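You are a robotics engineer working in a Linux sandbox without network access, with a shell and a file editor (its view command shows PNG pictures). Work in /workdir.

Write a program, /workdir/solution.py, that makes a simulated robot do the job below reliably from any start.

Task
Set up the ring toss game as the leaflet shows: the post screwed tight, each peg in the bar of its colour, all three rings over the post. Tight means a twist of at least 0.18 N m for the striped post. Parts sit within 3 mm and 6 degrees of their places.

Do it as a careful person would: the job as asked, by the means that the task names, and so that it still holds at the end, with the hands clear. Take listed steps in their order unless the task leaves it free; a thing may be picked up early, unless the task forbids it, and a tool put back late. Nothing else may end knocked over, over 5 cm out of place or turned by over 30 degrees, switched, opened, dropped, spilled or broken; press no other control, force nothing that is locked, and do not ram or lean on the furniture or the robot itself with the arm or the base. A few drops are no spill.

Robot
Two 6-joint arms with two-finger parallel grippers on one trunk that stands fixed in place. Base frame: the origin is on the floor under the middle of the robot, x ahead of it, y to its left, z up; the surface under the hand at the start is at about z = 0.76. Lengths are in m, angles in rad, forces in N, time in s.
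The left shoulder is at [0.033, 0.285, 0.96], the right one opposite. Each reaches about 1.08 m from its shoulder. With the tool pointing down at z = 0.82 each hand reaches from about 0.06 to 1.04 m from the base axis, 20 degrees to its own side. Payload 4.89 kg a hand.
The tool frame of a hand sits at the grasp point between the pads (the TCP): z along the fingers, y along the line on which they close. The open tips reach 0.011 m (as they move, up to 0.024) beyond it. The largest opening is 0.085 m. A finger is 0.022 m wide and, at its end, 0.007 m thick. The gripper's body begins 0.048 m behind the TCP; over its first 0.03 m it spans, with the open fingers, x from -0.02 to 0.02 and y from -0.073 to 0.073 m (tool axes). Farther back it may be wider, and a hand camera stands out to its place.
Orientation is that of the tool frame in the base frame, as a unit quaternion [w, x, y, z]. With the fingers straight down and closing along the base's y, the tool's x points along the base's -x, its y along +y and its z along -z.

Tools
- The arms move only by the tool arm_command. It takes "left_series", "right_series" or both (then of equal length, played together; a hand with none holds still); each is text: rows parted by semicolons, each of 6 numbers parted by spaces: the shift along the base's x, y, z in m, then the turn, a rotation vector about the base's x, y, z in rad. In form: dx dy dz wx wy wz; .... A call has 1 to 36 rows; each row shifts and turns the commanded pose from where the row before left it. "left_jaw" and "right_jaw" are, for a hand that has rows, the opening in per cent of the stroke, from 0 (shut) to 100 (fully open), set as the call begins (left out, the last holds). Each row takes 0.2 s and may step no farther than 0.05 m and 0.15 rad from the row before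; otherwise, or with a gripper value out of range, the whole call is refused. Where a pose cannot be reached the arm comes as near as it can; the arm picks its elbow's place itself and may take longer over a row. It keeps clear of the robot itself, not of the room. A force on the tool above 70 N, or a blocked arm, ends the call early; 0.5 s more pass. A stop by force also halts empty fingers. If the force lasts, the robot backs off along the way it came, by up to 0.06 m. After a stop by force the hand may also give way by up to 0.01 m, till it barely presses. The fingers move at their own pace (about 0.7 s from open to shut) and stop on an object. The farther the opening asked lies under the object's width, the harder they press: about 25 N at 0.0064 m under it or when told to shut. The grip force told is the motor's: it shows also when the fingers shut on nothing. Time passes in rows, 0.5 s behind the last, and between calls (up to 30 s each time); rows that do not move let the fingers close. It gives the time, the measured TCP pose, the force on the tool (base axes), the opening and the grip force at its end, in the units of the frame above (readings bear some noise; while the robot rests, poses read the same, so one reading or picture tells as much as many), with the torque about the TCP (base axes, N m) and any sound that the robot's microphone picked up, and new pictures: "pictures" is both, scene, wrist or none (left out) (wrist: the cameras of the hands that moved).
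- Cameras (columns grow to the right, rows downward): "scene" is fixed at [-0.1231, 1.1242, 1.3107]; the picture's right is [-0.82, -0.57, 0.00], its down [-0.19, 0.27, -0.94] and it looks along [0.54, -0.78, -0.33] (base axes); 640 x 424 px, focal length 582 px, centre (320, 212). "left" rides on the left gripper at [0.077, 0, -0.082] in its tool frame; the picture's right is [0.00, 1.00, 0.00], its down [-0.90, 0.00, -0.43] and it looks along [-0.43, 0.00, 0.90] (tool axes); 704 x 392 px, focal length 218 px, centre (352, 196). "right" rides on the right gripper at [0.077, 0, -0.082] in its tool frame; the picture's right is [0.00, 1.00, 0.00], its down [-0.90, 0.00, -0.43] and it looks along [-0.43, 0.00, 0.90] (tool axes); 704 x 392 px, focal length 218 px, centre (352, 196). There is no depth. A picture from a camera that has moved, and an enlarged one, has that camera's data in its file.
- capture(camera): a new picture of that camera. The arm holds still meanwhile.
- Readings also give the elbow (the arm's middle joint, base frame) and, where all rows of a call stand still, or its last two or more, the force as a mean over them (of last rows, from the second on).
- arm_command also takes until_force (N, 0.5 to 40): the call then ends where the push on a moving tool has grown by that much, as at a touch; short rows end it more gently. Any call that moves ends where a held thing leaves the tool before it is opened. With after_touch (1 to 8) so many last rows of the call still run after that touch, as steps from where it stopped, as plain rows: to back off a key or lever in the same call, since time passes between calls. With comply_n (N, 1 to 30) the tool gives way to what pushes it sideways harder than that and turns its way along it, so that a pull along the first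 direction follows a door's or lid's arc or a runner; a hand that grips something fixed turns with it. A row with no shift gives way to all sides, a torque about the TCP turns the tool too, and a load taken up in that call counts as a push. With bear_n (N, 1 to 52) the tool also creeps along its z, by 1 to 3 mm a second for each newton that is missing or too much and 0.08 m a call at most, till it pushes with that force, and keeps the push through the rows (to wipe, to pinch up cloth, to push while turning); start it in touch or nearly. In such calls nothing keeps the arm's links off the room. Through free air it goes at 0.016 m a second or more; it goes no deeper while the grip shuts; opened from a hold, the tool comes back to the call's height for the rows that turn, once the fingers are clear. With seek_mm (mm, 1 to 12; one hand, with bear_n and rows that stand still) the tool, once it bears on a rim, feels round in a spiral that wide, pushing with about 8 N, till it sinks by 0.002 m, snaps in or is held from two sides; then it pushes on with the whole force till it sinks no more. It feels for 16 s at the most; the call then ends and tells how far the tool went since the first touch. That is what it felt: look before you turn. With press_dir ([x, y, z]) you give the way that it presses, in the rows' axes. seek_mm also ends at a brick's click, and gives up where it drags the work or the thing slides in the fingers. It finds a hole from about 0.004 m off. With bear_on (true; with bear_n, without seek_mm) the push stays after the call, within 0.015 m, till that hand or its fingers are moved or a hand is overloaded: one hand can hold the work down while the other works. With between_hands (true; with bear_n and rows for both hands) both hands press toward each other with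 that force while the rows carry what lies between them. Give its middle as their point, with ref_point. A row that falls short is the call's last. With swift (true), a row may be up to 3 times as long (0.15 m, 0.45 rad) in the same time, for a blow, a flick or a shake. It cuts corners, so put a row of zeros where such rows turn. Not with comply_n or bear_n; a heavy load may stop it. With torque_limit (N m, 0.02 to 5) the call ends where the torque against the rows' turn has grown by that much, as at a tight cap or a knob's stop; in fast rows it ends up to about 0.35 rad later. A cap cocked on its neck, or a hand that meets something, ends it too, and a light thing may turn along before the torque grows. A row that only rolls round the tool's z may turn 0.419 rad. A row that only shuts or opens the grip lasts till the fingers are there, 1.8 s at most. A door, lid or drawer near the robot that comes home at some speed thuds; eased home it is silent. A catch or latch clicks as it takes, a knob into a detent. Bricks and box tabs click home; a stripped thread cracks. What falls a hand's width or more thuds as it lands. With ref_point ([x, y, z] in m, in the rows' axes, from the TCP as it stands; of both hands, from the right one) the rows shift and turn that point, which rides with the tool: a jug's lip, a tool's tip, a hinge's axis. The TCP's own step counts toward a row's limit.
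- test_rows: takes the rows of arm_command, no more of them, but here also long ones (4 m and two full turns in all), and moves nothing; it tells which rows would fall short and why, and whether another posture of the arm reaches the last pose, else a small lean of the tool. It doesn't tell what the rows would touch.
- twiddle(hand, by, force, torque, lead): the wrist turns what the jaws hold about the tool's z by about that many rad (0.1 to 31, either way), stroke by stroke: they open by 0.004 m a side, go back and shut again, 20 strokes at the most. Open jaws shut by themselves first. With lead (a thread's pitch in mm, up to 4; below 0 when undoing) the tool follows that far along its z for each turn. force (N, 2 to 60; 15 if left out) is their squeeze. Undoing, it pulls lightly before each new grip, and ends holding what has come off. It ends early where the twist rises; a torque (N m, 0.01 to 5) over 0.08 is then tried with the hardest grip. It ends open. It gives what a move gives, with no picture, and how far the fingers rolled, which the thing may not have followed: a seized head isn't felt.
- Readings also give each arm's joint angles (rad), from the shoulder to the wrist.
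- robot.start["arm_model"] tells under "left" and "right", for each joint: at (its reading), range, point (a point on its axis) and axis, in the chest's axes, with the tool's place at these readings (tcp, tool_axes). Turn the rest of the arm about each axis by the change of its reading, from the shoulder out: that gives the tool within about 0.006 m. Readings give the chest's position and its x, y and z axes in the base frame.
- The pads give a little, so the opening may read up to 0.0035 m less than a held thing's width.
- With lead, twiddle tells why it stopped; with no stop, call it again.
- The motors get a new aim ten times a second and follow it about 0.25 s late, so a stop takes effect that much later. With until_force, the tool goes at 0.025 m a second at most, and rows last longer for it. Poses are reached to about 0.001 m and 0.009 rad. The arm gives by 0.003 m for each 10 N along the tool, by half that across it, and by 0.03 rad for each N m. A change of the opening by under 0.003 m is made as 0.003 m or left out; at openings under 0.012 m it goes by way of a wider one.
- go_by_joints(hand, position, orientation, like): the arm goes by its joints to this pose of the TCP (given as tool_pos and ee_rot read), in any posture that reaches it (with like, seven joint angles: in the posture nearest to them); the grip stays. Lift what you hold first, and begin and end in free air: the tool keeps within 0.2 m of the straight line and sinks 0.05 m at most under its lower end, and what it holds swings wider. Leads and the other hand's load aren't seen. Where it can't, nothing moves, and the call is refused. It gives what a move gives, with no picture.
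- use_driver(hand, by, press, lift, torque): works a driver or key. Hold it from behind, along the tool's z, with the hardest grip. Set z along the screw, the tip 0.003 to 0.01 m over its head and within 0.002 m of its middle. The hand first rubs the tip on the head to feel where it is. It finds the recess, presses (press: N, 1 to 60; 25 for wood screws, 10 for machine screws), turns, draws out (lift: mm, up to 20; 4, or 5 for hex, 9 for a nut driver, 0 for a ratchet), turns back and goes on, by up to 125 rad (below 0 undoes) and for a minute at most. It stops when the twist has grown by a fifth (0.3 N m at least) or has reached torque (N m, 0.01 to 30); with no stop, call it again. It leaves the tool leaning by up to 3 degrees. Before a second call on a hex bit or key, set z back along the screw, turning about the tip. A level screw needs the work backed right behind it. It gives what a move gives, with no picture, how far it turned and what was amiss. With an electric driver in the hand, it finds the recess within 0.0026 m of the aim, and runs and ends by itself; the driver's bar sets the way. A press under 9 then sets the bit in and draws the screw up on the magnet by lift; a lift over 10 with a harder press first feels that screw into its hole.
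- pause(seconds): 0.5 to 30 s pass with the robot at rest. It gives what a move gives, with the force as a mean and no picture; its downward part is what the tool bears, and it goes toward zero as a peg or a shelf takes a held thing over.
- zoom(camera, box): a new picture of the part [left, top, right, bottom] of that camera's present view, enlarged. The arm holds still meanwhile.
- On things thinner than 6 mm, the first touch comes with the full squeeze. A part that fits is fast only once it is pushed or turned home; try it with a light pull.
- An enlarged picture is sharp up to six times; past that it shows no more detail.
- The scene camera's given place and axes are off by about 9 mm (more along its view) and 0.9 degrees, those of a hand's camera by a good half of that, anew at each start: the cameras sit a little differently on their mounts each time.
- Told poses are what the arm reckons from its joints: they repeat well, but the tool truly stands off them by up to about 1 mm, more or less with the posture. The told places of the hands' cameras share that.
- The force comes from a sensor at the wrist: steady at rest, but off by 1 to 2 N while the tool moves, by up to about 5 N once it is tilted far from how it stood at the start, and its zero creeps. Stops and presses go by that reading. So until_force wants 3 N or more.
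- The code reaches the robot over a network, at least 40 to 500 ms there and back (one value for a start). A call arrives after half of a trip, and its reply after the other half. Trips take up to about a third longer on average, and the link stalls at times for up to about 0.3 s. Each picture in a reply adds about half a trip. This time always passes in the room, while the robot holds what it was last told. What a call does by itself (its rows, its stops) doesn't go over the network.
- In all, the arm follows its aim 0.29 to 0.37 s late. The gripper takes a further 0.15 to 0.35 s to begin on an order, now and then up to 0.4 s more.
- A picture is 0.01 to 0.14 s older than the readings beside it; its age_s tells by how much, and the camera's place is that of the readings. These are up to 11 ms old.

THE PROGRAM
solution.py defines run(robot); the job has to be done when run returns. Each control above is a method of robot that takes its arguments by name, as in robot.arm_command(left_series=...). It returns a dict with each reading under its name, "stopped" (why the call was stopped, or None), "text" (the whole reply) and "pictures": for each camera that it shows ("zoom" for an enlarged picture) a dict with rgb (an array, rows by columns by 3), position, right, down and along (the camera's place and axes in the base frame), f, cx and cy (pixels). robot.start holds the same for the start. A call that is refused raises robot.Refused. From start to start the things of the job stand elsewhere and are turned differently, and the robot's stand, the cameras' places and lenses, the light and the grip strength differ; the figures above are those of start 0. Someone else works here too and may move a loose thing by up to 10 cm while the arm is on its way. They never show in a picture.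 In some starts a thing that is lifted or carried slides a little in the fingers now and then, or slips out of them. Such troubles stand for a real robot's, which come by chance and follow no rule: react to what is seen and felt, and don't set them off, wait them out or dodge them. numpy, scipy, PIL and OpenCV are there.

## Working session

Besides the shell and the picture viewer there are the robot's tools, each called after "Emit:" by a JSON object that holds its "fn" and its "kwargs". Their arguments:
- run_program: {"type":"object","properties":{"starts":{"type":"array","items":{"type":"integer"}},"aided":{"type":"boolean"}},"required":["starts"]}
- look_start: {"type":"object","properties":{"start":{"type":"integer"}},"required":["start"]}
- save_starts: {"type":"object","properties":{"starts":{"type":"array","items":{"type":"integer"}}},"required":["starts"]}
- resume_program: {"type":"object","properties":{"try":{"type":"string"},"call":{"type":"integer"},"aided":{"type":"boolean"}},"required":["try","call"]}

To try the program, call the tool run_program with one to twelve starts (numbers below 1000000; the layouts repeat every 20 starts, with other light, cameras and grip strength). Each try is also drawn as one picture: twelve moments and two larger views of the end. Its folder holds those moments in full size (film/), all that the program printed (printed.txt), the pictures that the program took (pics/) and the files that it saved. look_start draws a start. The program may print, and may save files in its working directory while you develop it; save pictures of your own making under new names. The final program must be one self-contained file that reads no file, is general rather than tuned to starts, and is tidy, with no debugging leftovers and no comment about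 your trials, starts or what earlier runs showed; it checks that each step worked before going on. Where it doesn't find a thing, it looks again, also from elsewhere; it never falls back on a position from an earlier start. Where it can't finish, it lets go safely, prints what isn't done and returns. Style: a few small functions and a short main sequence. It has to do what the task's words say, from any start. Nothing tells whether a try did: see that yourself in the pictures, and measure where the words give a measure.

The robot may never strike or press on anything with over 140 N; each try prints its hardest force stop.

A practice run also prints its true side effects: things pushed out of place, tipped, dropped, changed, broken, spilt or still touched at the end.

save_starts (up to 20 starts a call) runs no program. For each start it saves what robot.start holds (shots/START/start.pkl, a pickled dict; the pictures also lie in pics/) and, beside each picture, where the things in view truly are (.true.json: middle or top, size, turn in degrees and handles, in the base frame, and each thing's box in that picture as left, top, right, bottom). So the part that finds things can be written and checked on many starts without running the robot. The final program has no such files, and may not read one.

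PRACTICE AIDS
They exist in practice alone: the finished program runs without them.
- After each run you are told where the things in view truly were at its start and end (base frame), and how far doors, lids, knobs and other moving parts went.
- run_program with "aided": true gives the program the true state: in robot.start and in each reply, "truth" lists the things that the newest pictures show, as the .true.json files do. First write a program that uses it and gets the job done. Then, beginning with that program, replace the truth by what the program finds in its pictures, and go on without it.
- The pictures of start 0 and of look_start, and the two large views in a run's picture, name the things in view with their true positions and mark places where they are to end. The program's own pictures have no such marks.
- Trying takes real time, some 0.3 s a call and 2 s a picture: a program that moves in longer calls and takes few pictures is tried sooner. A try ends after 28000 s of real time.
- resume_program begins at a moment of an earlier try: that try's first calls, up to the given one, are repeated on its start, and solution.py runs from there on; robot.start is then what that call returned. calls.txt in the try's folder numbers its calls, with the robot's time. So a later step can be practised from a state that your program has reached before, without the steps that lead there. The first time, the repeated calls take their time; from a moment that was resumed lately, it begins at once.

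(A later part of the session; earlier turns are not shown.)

Emit:
{"fn": "run_program", "kwargs": {"starts": [205,312,433,554,676,797,818,939,1051,1168,1280,1301]}}

```text
start 205: the program ran to its end; ended at 949 s after 329 calls; force stops 0; side effects: none; picture: runs/029_start205/film.png
truly, at the start (base frame, m): yellow base bar middle [0.747, -0.027, 0.777], turned -91.0 degrees; red cross bar middle [0.739, 0.296, 0.78], turned -48.0 degrees; red peg middle [0.675, -0.224, 0.818], turned -89.0 degrees; yellow peg middle [0.676, -0.29, 0.818], turned -89.0 degrees; yellow peg middle [0.676, -0.356, 0.818], turned -89.0 degrees; red peg middle [0.677, -0.422, 0.818], turned -89.0 degrees; lifebuoy ring middle [0.804, 0.371, 0.777], turned -90.0 degrees; lifebuoy ring middle [0.799, -0.238, 0.777], turned 125.0 degrees; lifebuoy ring middle [0.775, -0.432, 0.777], turned -6.0 degrees; striped post middle [0.673, 0.226, 0.828], turned -90.0 degrees; peg board middle [0.761, -0.322, 0.774], turned -89.0 degrees; bar board middle [0.739, 0.296, 0.771], turned -90.0 degrees
truly, at the end (base frame, m): yellow base bar middle [0.747, -0.027, 0.777], turned -91.0 degrees; red cross bar middle [0.747, 0.277, 0.787], turned -40.0 degrees; red peg middle [0.675, -0.224, 0.818], turned -89.0 degrees; yellow peg middle [0.676, -0.29, 0.818], turned -89.0 degrees; yellow peg middle [0.676, -0.356, 0.818], turned -89.0 degrees; red peg middle [0.677, -0.422, 0.818], turned -89.0 degrees; lifebuoy ring middle [0.804, 0.371, 0.777], turned -90.0 degrees; lifebuoy ring middle [0.799, -0.238, 0.777], turned 125.0 degrees; lifebuoy ring middle [0.775, -0.432, 0.777], turned -6.0 degrees; striped post middle [0.673, 0.226, 0.828], turned -90.0 degrees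; bar board middle [0.739, 0.296, 0.771], turned -90.0 degrees; peg board middle [0.761, -0.322, 0.774], turned -89.0 degrees; side plate middle [0.73, -0.74, 0.77], turned -90.0 degrees; wrapped whale biscuit middle [0.947, 0.547, 0.813], turned -54.0 degrees; wrapped whale biscuit middle [0.95, 0.547, 0.795], turned -56.0 degrees; striped menu card middle [0.977, -0.454, 0.799], turned -121.0 degrees
A step failed: the red bar slipped out of the fingers.
A step failed: no red bar is to be seen.
A step failed: no red bar is to be seen.
A step failed: no red bar is to be seen.
A step failed: no red bar is to be seen.
A step failed: no red bar is to be seen.
A step failed: no red bar is to be seen.
A step failed: no red bar is to be seen.
A step failed: no red bar is to be seen.
A step failed: no red bar is to be seen.
A step failed: no red bar is to be seen.
A step failed: no red bar is to be seen.
Not in place: red bar, post, yellow peg, yellow peg, red peg, red peg, ring, ring, ring

start 312: the program ran to its end; ended at 904 s after 332 calls; force stops 0; side effects: none; picture: runs/029_start312/film.png
truly, at the start (base frame, m): yellow base bar middle [0.764, 0.054, 0.777], turned -88.0 degrees; red cross bar middle [0.762, 0.365, 0.78], turned -48.0 degrees; red peg middle [0.682, -0.177, 0.818], turned -96.0 degrees; yellow peg middle [0.675, -0.242, 0.818], turned -96.0 degrees; yellow peg middle [0.668, -0.308, 0.818], turned -96.0 degrees; red peg middle [0.661, -0.373, 0.818], turned -96.0 degrees; lifebuoy ring middle [0.826, 0.44, 0.777], turned -90.0 degrees; lifebuoy ring middle [0.789, -0.185, 0.777], turned 35.0 degrees; lifebuoy ring middle [0.783, -0.378, 0.777], turned -62.0 degrees; striped post middle [0.696, 0.295, 0.828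], turned -90.0 degrees; bar board middle [0.762, 0.365, 0.771], turned -90.0 degrees; striped menu card middle [0.994, 0.406, 0.802], turned -55.0 degrees; peg board middle [0.756, -0.284, 0.774], turned -96.0 degrees; wrapped whale biscuit middle [1.019, 0.501, 0.831], turned -53.0 degrees; wrapped lifebuoy biscuit middle [1.016, 0.5, 0.813], turned -55.0 degrees; wrapped whale biscuit middle [0.948, 0.597, 0.813], turned -54.0 degrees
truly, at the end (base frame, m): yellow base bar middle [0.76, 0.055, 0.778], turned -88.0 degrees; red cross bar middle [0.76, 0.055, 0.771], turned 48.0 degrees; red peg middle [0.675, -0.038, 0.811], turned -94.0 degrees; yellow peg middle [0.668, 0.141, 0.812], turned -131.0 degrees; yellow peg middle [0.852, -0.031, 0.812], turned -161.0 degrees; red peg middle [0.845, 0.148, 0.811], turned -142.0 degrees; lifebuoy ring middle [0.761, 0.055, 0.808], turned -117.0 degrees; lifebuoy ring middle [0.761, 0.055, 0.791], turned 57.0 degrees; lifebuoy ring middle [0.759, 0.054, 0.825], turned -64.0 degrees; striped post middle [0.76, 0.055, 0.841], turned -144.0 degrees; peg board middle [0.756, -0.284, 0.774], turned -96.0 degrees; bar board middle [0.762, 0.365, 0.771], turned -90.0 degrees; wrapped whale biscuit middle [0.948, 0.597, 0.813], turned -54.0 degrees; side plate middle [0.73, 0.79, 0.77], turned -90.0 degrees; side plate middle [0.73, -0.69, 0.77], turned -90.0 degrees; striped menu card middle [0.977, -0.404, 0.799], turned -121.0 degrees
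The game is set up.

start 433: the program ran to its end; ended at 900 s after 316 calls; force stops 0; side effects: none; picture: runs/029_start433/film.png
truly, at the start (base frame, m): yellow base bar middle [0.692, -0.047, 0.777], turned -91.0 degrees; red cross bar middle [0.698, 0.241, 0.78], turned -47.0 degrees; red peg middle [0.615, -0.272, 0.818], turned -89.0 degrees; yellow peg middle [0.617, -0.338, 0.818], turned -89.0 degrees; yellow peg middle [0.619, -0.404, 0.818], turned -89.0 degrees; red peg middle [0.62, -0.47, 0.818], turned -89.0 degrees; lifebuoy ring middle [0.761, 0.317, 0.777], turned -89.0 degrees; lifebuoy ring middle [0.748, -0.27, 0.777], turned 107.0 degrees; lifebuoy ring middle [0.772, -0.451, 0.777], turned -29.0 degrees; striped post middle [0.634, 0.169, 0.828], turned -89.0 degrees; bar board middle [0.698, 0.241, 0.771], turned -89.0 degrees; peg board middle [0.703, -0.369, 0.774], turned -89.0 degrees
truly, at the end (base frame, m): yellow base bar middle [0.69, -0.045, 0.778], turned -91.0 degrees; red cross bar middle [0.69, -0.045, 0.771], turned 45.0 degrees; red peg middle [0.601, -0.134, 0.811], turned -89.0 degrees; yellow peg middle [0.603, 0.046, 0.812], turned -134.0 degrees; yellow peg middle [0.778, -0.136, 0.812], turned -135.0 degrees; red peg middle [0.78, 0.044, 0.811], turned -91.0 degrees; lifebuoy ring middle [0.691, -0.043, 0.808], turned -118.0 degrees; lifebuoy ring middle [0.691, -0.046, 0.791], turned 132.0 degrees; lifebuoy ring middle [0.69, -0.046, 0.825], turned -30.0 degrees; striped post middle [0.69, -0.045, 0.841], turned -134.0 degrees; peg board middle [0.703, -0.369, 0.774], turned -89.0 degrees; bar board middle [0.698, 0.241, 0.771], turned -89.0 degrees; wrapped whale biscuit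 middle [0.897, 0.497, 0.813], turned -54.0 degrees; side plate middle [0.68, 0.69, 0.77], turned -90.0 degrees; side plate middle [0.68, -0.79, 0.77], turned -90.0 degrees; striped menu card middle [0.927, -0.504, 0.799], turned -121.0 degrees
A step failed: the ring was not where it had been.
The game is set up.

start 554: the program ran to its end; ended at 906 s after 337 calls; force stops 0; side effects: none; picture: runs/029_start554/film.png
truly, at the start (base frame, m): yellow base bar middle [0.744, 0.082, 0.777], turned -92.0 degrees; red cross bar middle [0.748, 0.409, 0.78], turned -50.0 degrees; red peg middle [0.655, -0.14, 0.818], turned -91.0 degrees; yellow peg middle [0.654, -0.206, 0.818], turned -91.0 degrees; yellow peg middle [0.652, -0.272, 0.818], turned -91.0 degrees; red peg middle [0.651, -0.338, 0.818], turned -91.0 degrees; lifebuoy ring middle [0.815, 0.482, 0.777], turned -92.0 degrees; lifebuoy ring middle [0.741, -0.141, 0.777], turned -153.0 degrees; lifebuoy ring middle [0.781, -0.34, 0.777], turned 14.0 degrees; striped post middle [0.679, 0.342, 0.828], turned -92.0 degrees; peg board middle [0.738, -0.241, 0.774], turned -91.0 degrees; bar board middle [0.748, 0.409, 0.771], turned -92.0 degrees
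truly, at the end (base frame, m): yellow base bar middle [0.744, 0.083, 0.778], turned -92.0 degrees; red cross bar middle [0.744, 0.083, 0.771], turned 44.0 degrees; red peg middle [0.653, -0.004, 0.811], turned -92.0 degrees; yellow peg middle [0.659, 0.175, 0.812], turned -48.0 degrees; yellow peg middle [0.83, -0.01, 0.812], turned -156.0 degrees; red peg middle [0.836, 0.169, 0.811], turned -58.0 degrees; lifebuoy ring middle [0.743, 0.083, 0.808], turned -131.0 degrees; lifebuoy ring middle [0.745, 0.082, 0.791], turned 172.0 degrees; lifebuoy ring middle [0.745, 0.082, 0.825], turned 16.0 degrees; striped post middle [0.744, 0.083, 0.841], turned -144.0 degrees; peg board middle [0.738, -0.241, 0.774], turned -91.0 degrees; bar board middle [0.748, 0.409, 0.771], turned -92.0 degrees; side plate middle [0.73, -0.64, 0.77], turned -90.0 degrees; wrapped whale biscuit middle [0.948, 0.647, 0.813], turned -54.0 degrees; wrapped whale biscuit middle [0.95, 0.647, 0.795], turned -56.0 degrees; side plate middle [0.73, 0.84, 0.77], turned -90.0 degrees
A step failed: the red bar was not where it had been.
The game is set up.

start 676: the program ran to its end; ended at 880 s after 329 calls; force stops 0; side effects: none; picture: runs/029_start676/film.png
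truly, at the start (base frame, m): yellow base bar middle [0.709, -0.012, 0.777], turned -169.0 degrees; red cross bar middle [0.707, 0.314, 0.78], turned -46.0 degrees; red peg middle [0.627, -0.216, 0.818], turned -90.0 degrees; yellow peg middle [0.627, -0.282, 0.818], turned -90.0 degrees; yellow peg middle [0.627, -0.348, 0.818], turned -90.0 degrees; red peg middle [0.627, -0.414, 0.818], turned -90.0 degrees; lifebuoy ring middle [0.769, 0.391, 0.777], turned -88.0 degrees; lifebuoy ring middle [0.752, -0.249, 0.777], turned -70.0 degrees; lifebuoy ring middle [0.768, -0.441, 0.777], turned -45.0 degrees; striped post middle [0.644, 0.242, 0.828], turned -88.0 degrees; peg board middle [0.712, -0.315, 0.774], turned -90.0 degrees; bar board middle [0.707, 0.314, 0.771], turned -88.0 degrees
truly, at the end (base frame, m): yellow base bar middle [0.709, -0.013, 0.778], turned -169.0 degrees; red cross bar middle [0.709, -0.014, 0.771], turned -34.0 degrees; red peg middle [0.813, -0.084, 0.811], turned -85.0 degrees; yellow peg middle [0.638, -0.118, 0.812], turned -137.0 degrees; yellow peg middle [0.78, 0.091, 0.812], turned -154.0 degrees; red peg middle [0.605, 0.057, 0.811], turned -94.0 degrees; lifebuoy ring middle [0.711, -0.013, 0.808], turned -108.0 degrees; lifebuoy ring middle [0.708, -0.015, 0.791], turned -91.0 degrees; lifebuoy ring middle [0.708, -0.015, 0.825], turned -51.0 degrees; striped post middle [0.709, -0.013, 0.841], turned -109.0 degrees; bar board middle [0.707, 0.314, 0.771], turned -88.0 degrees; peg board middle [0.712, -0.315, 0.774], turned -90.0 degrees; wrapped whale biscuit middle [0.897, 0.547, 0.813], turned -54.0 degrees; side plate middle [0.68, -0.74, 0.77], turned -90.0 degrees; wrapped whale biscuit middle [0.9, 0.547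, 0.795], turned -56.0 degrees; striped menu card middle [0.927, -0.454, 0.799], turned -121.0 degrees
A step failed: the ring was not where it had been.
The game is set up.

start 797: the program ran to its end; ended at 844 s after 312 calls; force stops 0; side effects: none; picture: runs/029_start797/film.png
truly, at the start (base frame, m): yellow base bar middle [0.67, -0.079, 0.777], turned -174.0 degrees; red cross bar middle [0.636, 0.293, 0.78], turned -48.0 degrees; red peg middle [0.558, -0.292, 0.818], turned -84.0 degrees; yellow peg middle [0.565, -0.358, 0.818], turned -84.0 degrees; yellow peg middle [0.572, -0.424, 0.818], turned -84.0 degrees; red peg middle [0.58, -0.489, 0.818], turned -84.0 degrees; lifebuoy ring middle [0.701, 0.368, 0.777], turned -90.0 degrees; lifebuoy ring middle [0.714, -0.296, 0.777], turned -120.0 degrees; lifebuoy ring middle [0.691, -0.487, 0.777], turned -85.0 degrees; striped post middle [0.57, 0.224, 0.828], turned -90.0 degrees; peg board middle [0.653, -0.382, 0.774], turned -84.0 degrees; bar board middle [0.636, 0.293, 0.771], turned -90.0 degrees
truly, at the end (base frame, m): yellow base bar middle [0.671, -0.08, 0.778], turned -174.0 degrees; red cross bar middle [0.671, -0.08, 0.771], turned -39.0 degrees; red peg middle [0.769, -0.159, 0.811], turned -80.0 degrees; yellow peg middle [0.592, -0.178, 0.812], turned -55.0 degrees; yellow peg middle [0.75, 0.018, 0.812], turned -48.0 degrees; red peg middle [0.573, -0.001, 0.811], turned -83.0 degrees; lifebuoy ring middle [0.671, -0.08, 0.825], turned -84.0 degrees; lifebuoy ring middle [0.671, -0.08, 0.791], turned -151.0 degrees; lifebuoy ring middle [0.671, -0.08, 0.808], turned -58.0 degrees; striped post middle [0.671, -0.08, 0.841], turned -106.0 degrees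; bar board middle [0.636, 0.293, 0.771], turned -90.0 degrees; peg board middle [0.653, -0.382, 0.774], turned -84.0 degrees; side plate middle [0.63, -0.79, 0.77], turned -90.0 degrees; wrapped whale biscuit middle [0.847, 0.497, 0.813], turned -54.0 degrees; striped menu card middle [0.877, -0.504, 0.799], turned -121.0 degrees; wrapped whale biscuit middle [0.849, 0.498, 0.795], turned -56.0 degrees
The game is set up.

start 818: the program ran to its end; ended at 799 s after 302 calls; force stops 0; side effects: none; picture: runs/029_start818/film.png
truly, at the start (base frame, m): yellow base bar middle [0.595, -0.015, 0.777], turned 79.0 degrees; red cross bar middle [0.601, 0.286, 0.78], turned -46.0 degrees; red peg middle [0.504, -0.236, 0.818], turned -90.0 degrees; yellow peg middle [0.504, -0.302, 0.818], turned -90.0 degrees; yellow peg middle [0.504, -0.368, 0.818], turned -90.0 degrees; red peg middle [0.504, -0.434, 0.818], turned -90.0 degrees; lifebuoy ring middle [0.663, 0.363, 0.777], turned -88.0 degrees; lifebuoy ring middle [0.652, -0.237, 0.777], turned 16.0 degrees; lifebuoy ring middle [0.61, -0.441, 0.777], turned 17.0 degrees; striped post middle [0.538, 0.214, 0.828], turned -88.0 degrees; peg board middle [0.589, -0.335, 0.774], turned -90.0 degrees; bar board middle [0.601, 0.286, 0.771], turned -88.0 degrees; ring toss leaflet middle [0.87, -0.02, 0.893], turned -90.0 degrees; striped menu card middle [0.827, -0.454, 0.799], turned -121.0 degrees
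truly, at the end (base frame, m): yellow base bar middle [0.596, -0.015, 0.778], turned 77.0 degrees; red cross bar middle [0.596, -0.015, 0.771], turned 33.0 degrees; red peg middle [0.49, -0.084, 0.811], turned -87.0 degrees; yellow peg middle [0.528, 0.092, 0.812], turned -43.0 degrees; yellow peg middle [0.663, -0.122, 0.812], turned -42.0 degrees; red peg middle [0.701, 0.054, 0.811], turned -88.0 degrees; lifebuoy ring middle [0.594, -0.015, 0.808], turned -131.0 degrees; lifebuoy ring middle [0.596, -0.016, 0.791], turned 31.0 degrees; lifebuoy ring middle [0.595, -0.014, 0.825], turned 1.0 degrees; striped post middle [0.596, -0.015, 0.841], turned -135.0 degrees; peg board middle [0.589, -0.335, 0.774], turned -90.0 degrees; bar board middle [0.601, 0.286, 0.771], turned -88.0 degrees; side plate middle [0.58, -0.74, 0.77], turned -90.0 degrees; wrapped whale biscuit middle [0.797, 0.547, 0.813], turned -54.0 degrees; wrapped whale biscuit middle [0.799, 0.548, 0.795], turned -56.0 degrees; side plate middle [0.58, 0.74, 0.77], turned -90.0 degrees
The game is set up.

start 939: the program ran to its end; ended at 1004 s after 397 calls; force stops 0; side effects: none; picture: runs/029_start939/film.png
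truly, at the start (base frame, m): yellow base bar middle [0.732, 0.042, 0.777], turned -87.0 degrees; red cross bar middle [0.694, 0.323, 0.78], turned -46.0 degrees; red peg middle [0.62, -0.196, 0.818], turned -87.0 degrees; yellow peg middle [0.624, -0.262, 0.818], turned -87.0 degrees; yellow peg middle [0.627, -0.328, 0.818], turned -87.0 degrees; red peg middle [0.63, -0.393, 0.818], turned -87.0 degrees; lifebuoy ring middle [0.756, 0.4, 0.777], turned -88.0 degrees; lifebuoy ring middle [0.742, -0.175, 0.777], turned 37.0 degrees; lifebuoy ring middle [0.731, -0.364, 0.777], turned -35.0 degrees; striped post middle [0.63, 0.251, 0.828], turned -88.0 degrees; bar board middle [0.694, 0.323, 0.771], turned -88.0 degrees; peg board middle [0.71, -0.291, 0.774], turned -87.0 degrees; striped menu card middle [0.944, 0.406, 0.802], turned -55.0 degrees; wrapped whale biscuit middle [0.969, 0.501, 0.831], turned -53.0 degrees; ring toss leaflet middle [0.97, 0.03, 0.893], turned -90.0 degrees
truly, at the end (base frame, m): yellow base bar middle [0.729, 0.041, 0.778], turned -87.0 degrees; red cross bar middle [0.729, 0.041, 0.771], turned 49.0 degrees; red peg middle [0.646, -0.053, 0.811], turned -84.0 degrees; yellow peg middle [0.636, 0.126, 0.812], turned -46.0 degrees; yellow peg middle [0.823, -0.044, 0.812], turned -52.0 degrees; red peg middle [0.813, 0.135, 0.811], turned -70.0 degrees; lifebuoy ring middle [0.73, 0.042, 0.808], turned -117.0 degrees; lifebuoy ring middle [0.729, 0.04, 0.791], turned 66.0 degrees; lifebuoy ring middle [0.729, 0.042, 0.825], turned -31.0 degrees; striped post middle [0.729, 0.041, 0.841], turned -144.0 degrees; peg board middle [0.71, -0.291, 0.774], turned -87.0 degrees; bar board middle [0.694, 0.323, 0.771], turned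 -88.0 degrees; wrapped whale biscuit middle [0.898, 0.597, 0.813], turned -54.0 degrees; wrapped whale biscuit middle [0.9, 0.597, 0.795], turned -56.0 degrees; striped menu card middle [0.927, -0.404, 0.799], turned -121.0 degrees; side plate middle [0.68, -0.69, 0.77], turned -90.0 degrees
A step failed: the red bar slipped out of the fingers.
A step failed: the red bar slipped out of the fingers.
A step failed: the ring does not go down into its place.
A step failed: the ring does not go down into its place.
A step failed: the ring does not go down into its place.
The game is set up.

start 1051: the program ran to its end; ended at 887 s after 339 calls; force stops 0; side effects: none; picture: runs/029_start1051/film.png
truly, at the start (base frame, m): yellow base bar middle [0.614, -0.038, 0.777], turned -80.0 degrees; red cross bar middle [0.612, 0.265, 0.78], turned -48.0 degrees; red peg middle [0.529, -0.264, 0.818], turned -91.0 degrees; yellow peg middle [0.528, -0.33, 0.818], turned -91.0 degrees; yellow peg middle [0.528, -0.396, 0.818], turned -91.0 degrees; red peg middle [0.527, -0.462, 0.818], turned -91.0 degrees; lifebuoy ring middle [0.676, 0.34, 0.777], turned -90.0 degrees; lifebuoy ring middle [0.681, -0.263, 0.777], turned 62.0 degrees; lifebuoy ring middle [0.63, -0.461, 0.777], turned -61.0 degrees; striped post middle [0.546, 0.195, 0.828], turned -90.0 degrees; peg board middle [0.613, -0.364, 0.774], turned -91.0 degrees; striped menu card middle [0.827, -0.504, 0.799], turned -121.0 degrees; bar board middle [0.612, 0.265, 0.771], turned -90.0 degrees; wrapped lifebuoy biscuit middle [0.844, -0.637, 0.831], turned -119.0 degrees; wrapped whale biscuit middle [0.904, -0.535, 0.831], turned -119.0 degrees; wrapped lifebuoy biscuit middle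 [0.845, -0.636, 0.813], turned -122.0 degrees
truly, at the end (base frame, m): yellow base bar middle [0.614, -0.037, 0.778], turned -80.0 degrees; red cross bar middle [0.614, -0.037, 0.771], turned 56.0 degrees; red peg middle [0.543, -0.141, 0.811], turned -88.0 degrees; yellow peg middle [0.511, 0.036, 0.812], turned -42.0 degrees; yellow peg middle [0.717, -0.109, 0.812], turned -133.0 degrees; red peg middle [0.685, 0.067, 0.811], turned -86.0 degrees; lifebuoy ring middle [0.615, -0.036, 0.808], turned -107.0 degrees; lifebuoy ring middle [0.614, -0.037, 0.791], turned 58.0 degrees; lifebuoy ring middle [0.614, -0.038, 0.825], turned -55.0 degrees; striped post middle [0.614, -0.037, 0.841], turned -144.0 degrees; peg board middle [0.613, -0.364, 0.774], turned -91.0 degrees; bar board middle [0.612, 0.265, 0.771], turned -90.0 degrees; wrapped whale biscuit middle [0.797, 0.497, 0.813], turned -54.0 degrees; side plate middle [0.58, 0.69, 0.77], turned -90.0 degrees; wrapped whale biscuit middle [0.8, 0.497, 0.795], turned -56.0 degrees; striped menu card middle [0.827, -0.504, 0.799], turned -121.0 degrees
The game is set up.

start 1168: the program ran to its end; ended at 871 s after 307 calls; force stops 0; side effects: none; picture: runs/029_start1168/film.png
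truly, at the start (base frame, m): yellow base bar middle [0.749, 0.048, 0.777], turned 12.0 degrees; red cross bar middle [0.752, 0.349, 0.78], turned -52.0 degrees; red peg middle [0.656, -0.189, 0.818], turned -87.0 degrees; yellow peg middle [0.66, -0.255, 0.818], turned -87.0 degrees; yellow peg middle [0.664, -0.321, 0.818], turned -87.0 degrees; red peg middle [0.668, -0.387, 0.818], turned -87.0 degrees; lifebuoy ring middle [0.82, 0.42, 0.777], turned -94.0 degrees; lifebuoy ring middle [0.733, -0.195, 0.777], turned 95.0 degrees; lifebuoy ring middle [0.829, -0.358, 0.777], turned 90.0 degrees; striped post middle [0.682, 0.283, 0.828], turned -94.0 degrees; peg board middle [0.747, -0.283, 0.774], turned -87.0 degrees; bar board middle [0.752, 0.349, 0.771], turned -94.0 degrees
truly, at the end (base frame, m): yellow base bar middle [0.749, 0.047, 0.778], turned 12.0 degrees; red cross bar middle [0.749, 0.047, 0.771], turned -33.0 degrees; red peg middle [0.855, -0.022, 0.811], turned -82.0 degrees; yellow peg middle [0.681, -0.059, 0.812], turned -44.0 degrees; yellow peg middle [0.817, 0.153, 0.812], turned -59.0 degrees; red peg middle [0.643, 0.115, 0.811], turned -89.0 degrees; lifebuoy ring middle [0.749, 0.047, 0.808], turned -115.0 degrees; lifebuoy ring middle [0.75, 0.047, 0.791], turned 69.0 degrees; lifebuoy ring middle [0.75, 0.047, 0.825], turned 95.0 degrees; striped post middle [0.749, 0.047, 0.841], turned -111.0 degrees; peg board middle [0.747, -0.283, 0.774], turned -87.0 degrees; bar board middle [0.752, 0.349, 0.771], turned -94.0 degrees; wrapped whale biscuit middle [0.948, 0.597, 0.813], turned -54.0 degrees; side plate middle [0.73, -0.69, 0.77], turned -90.0 degrees; side plate middle [0.73, 0.79, 0.77], turned -90.0 degrees; striped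 menu card middle [0.977, -0.404, 0.799], turned -121.0 degrees
A step failed: the ring was not where it had been.
The game is set up.

start 1280: the program ran to its end; ended at 832 s after 302 calls; force stops 0; side effects: none; picture: runs/029_start1280/film.png
truly, at the start (base frame, m): yellow base bar middle [0.64, 0.038, 0.777], turned 171.0 degrees; red cross bar middle [0.642, 0.409, 0.78], turned -49.0 degrees; red peg middle [0.577, -0.166, 0.818], turned -90.0 degrees; yellow peg middle [0.577, -0.232, 0.818], turned -90.0 degrees; yellow peg middle [0.577, -0.298, 0.818], turned -90.0 degrees; red peg middle [0.577, -0.364, 0.818], turned -90.0 degrees; lifebuoy ring middle [0.708, 0.482, 0.777], turned -91.0 degrees; lifebuoy ring middle [0.726, -0.195, 0.777], turned -155.0 degrees; lifebuoy ring middle [0.699, -0.408, 0.776], turned 112.0 degrees; striped post middle [0.574, 0.341, 0.828], turned -91.0 degrees; peg board middle [0.662, -0.265, 0.774], turned -90.0 degrees; bar board middle [0.642, 0.409, 0.771], turned -91.0 degrees; striped menu card middle [0.877, -0.404, 0.799], turned -121.0 degrees; wrapped lifebuoy biscuit middle [0.894, -0.537, 0.831], turned -119.0 degrees; wrapped lifebuoy biscuit middle [0.895, -0.536, 0.813], turned -122.0 degrees; ring toss leaflet middle [0.92, 0.03, 0.893], turned -90.0 degrees
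truly, at the end (base frame, m): yellow base bar middle [0.642, 0.038, 0.778], turned 171.0 degrees; red cross bar middle [0.642, 0.038, 0.771], turned -53.0 degrees; red peg middle [0.717, -0.063, 0.811], turned -91.0 degrees; yellow peg middle [0.541, -0.037, 0.812], turned -137.0 degrees; yellow peg middle [0.743, 0.113, 0.812], turned -157.0 degrees; red peg middle [0.567, 0.139, 0.811], turned -91.0 degrees; lifebuoy ring middle [0.642, 0.038, 0.825], turned -90.0 degrees; lifebuoy ring middle [0.642, 0.039, 0.791], turned -136.0 degrees; lifebuoy ring middle [0.643, 0.038, 0.808], turned 141.0 degrees; striped post middle [0.642, 0.038, 0.841], turned -106.0 degrees; bar board middle [0.642, 0.409, 0.771], turned -91.0 degrees; peg board middle [0.662, -0.265, 0.774], turned -90.0 degrees; side plate middle [0.63, -0.69, 0.77], turned -90.0 degrees; wrapped whale biscuit middle [0.848, 0.597, 0.813], turned -54.0 degrees; side plate middle [0.63, 0.79, 0.77], turned -90.0 degrees; wrapped whale biscuit middle [0.85, 0.597, 0.795], turned -56.0 degrees
The game is set up.

start 1301: the program ran to its end; ended at 849 s after 332 calls; force stops 0; side effects: none; picture: runs/029_start1301/film.png
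truly, at the start (base frame, m): yellow base bar middle [0.71, 0.089, 0.777], turned 172.0 degrees; red cross bar middle [0.686, 0.428, 0.78], turned -48.0 degrees; red peg middle [0.63, -0.119, 0.818], turned -90.0 degrees; yellow peg middle [0.63, -0.185, 0.818], turned -90.0 degrees; yellow peg middle [0.63, -0.251, 0.818], turned -90.0 degrees; red peg middle [0.63, -0.317, 0.818], turned -90.0 degrees; lifebuoy ring middle [0.75, 0.503, 0.777], turned -90.0 degrees; lifebuoy ring middle [0.744, -0.181, 0.777], turned -105.0 degrees; lifebuoy ring middle [0.766, -0.36, 0.776], turned 23.0 degrees; striped post middle [0.62, 0.358, 0.828], turned -90.0 degrees; peg board middle [0.715, -0.218, 0.774], turned -90.0 degrees; bar board middle [0.686, 0.428, 0.771], turned -90.0 degrees
truly, at the end (base frame, m): yellow base bar middle [0.708, 0.088, 0.778], turned 172.0 degrees; red cross bar middle [0.708, 0.088, 0.771], turned -53.0 degrees; red peg middle [0.783, -0.013, 0.811], turned -93.0 degrees; yellow peg middle [0.607, 0.013, 0.812], turned -135.0 degrees; yellow peg middle [0.809, 0.163, 0.812], turned -54.0 degrees; red peg middle [0.632, 0.189, 0.811], turned -92.0 degrees; lifebuoy ring middle [0.708, 0.087, 0.808], turned -57.0 degrees; lifebuoy ring middle [0.708, 0.087, 0.791], turned -91.0 degrees; lifebuoy ring middle [0.707, 0.088, 0.825], turned 17.0 degrees; striped post middle [0.708, 0.088, 0.841], turned -107.0 degrees; bar board middle [0.686, 0.428, 0.771], turned -90.0 degrees; peg board middle [0.715, -0.218, 0.774], turned -90.0 degrees; wrapped whale biscuit middle [0.898, 0.647, 0.813], turned -54.0 degrees; side plate middle [0.68, -0.64, 0.77], turned -90.0 degrees; wrapped whale biscuit middle [0.9, 0.647, 0.795], turned -56.0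 degrees; striped menu card middle [0.927, -0.354, 0.799], turned -121.0 degrees
A step failed: the ring slipped out of the fingers.
The game is set up.
```

```bash
cd /workdir; ls runs/029_start205 runs/029_start205/pics | head -80; cat runs/029_start205/printed.txt; wc -l solution.py src/*
```

```text
runs/029_start205:
calls.txt
film
film.png
pics
printed.txt
solution.py

runs/029_start205/pics:
000_left.json
000_left.png
000_right.json
000_right.png
000_scene.json
000_scene.png
003_zoom.json
003_zoom.png
007_zoom.json
007_zoom.png
010_zoom.json
010_zoom.png
013_zoom.json
013_zoom.png
017_zoom.json
017_zoom.png
022_zoom.json
022_zoom.png
024_zoom.json
024_zoom.png
027_zoom.json
027_zoom.png
031_zoom.json
031_zoom.png
034_zoom.json
034_zoom.png
036_zoom.json
036_zoom.png
040_zoom.json
040_zoom.png
043_zoom.json
043_zoom.png
046_zoom.json
046_zoom.png
050_zoom.json
050_zoom.png
052_zoom.json
052_zoom.png
059_zoom.json
059_zoom.png
061_zoom.json
061_zoom.png
064_zoom.json
064_zoom.png
068_zoom.json
068_zoom.png
070_zoom.json
070_zoom.png
074_zoom.json
074_zoom.png
076_zoom.json
076_zoom.png
081_zoom.json
081_zoom.png
083_zoom.json
083_zoom.png
087_zoom.json
087_zoom.png
089_zoom.json
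089_zoom.png
092_zoom.json
092_zoom.png
094_zoom.json
094_zoom.png
097_zoom.json
097_zoom.png
100_zoom.json
100_zoom.png
103_zoom.json
103_zoom.png
107_zoom.json
A step failed: the red bar slipped out of the fingers.
A step failed: no red bar is to be seen.
A step failed: no red bar is to be seen.
A step failed: no red bar is to be seen.
A step failed: no red bar is to be seen.
A step failed: no red bar is to be seen.
A step failed: no red bar is to be seen.
A step failed: no red bar is to be seen.
A step failed: no red bar is to be seen.
A step failed: no red bar is to be seen.
A step failed: no red bar is to be seen.
A step failed: no red bar is to be seen.
Not in place: red bar, post, yellow peg, yellow peg, red peg, red peg, ring, ring, ring
  1064 solution.py
   373 src/a_vis.py
   200 src/b_hand.py
   491 src/c_job.py
   101 src/z_debug.py
  2229 total
```

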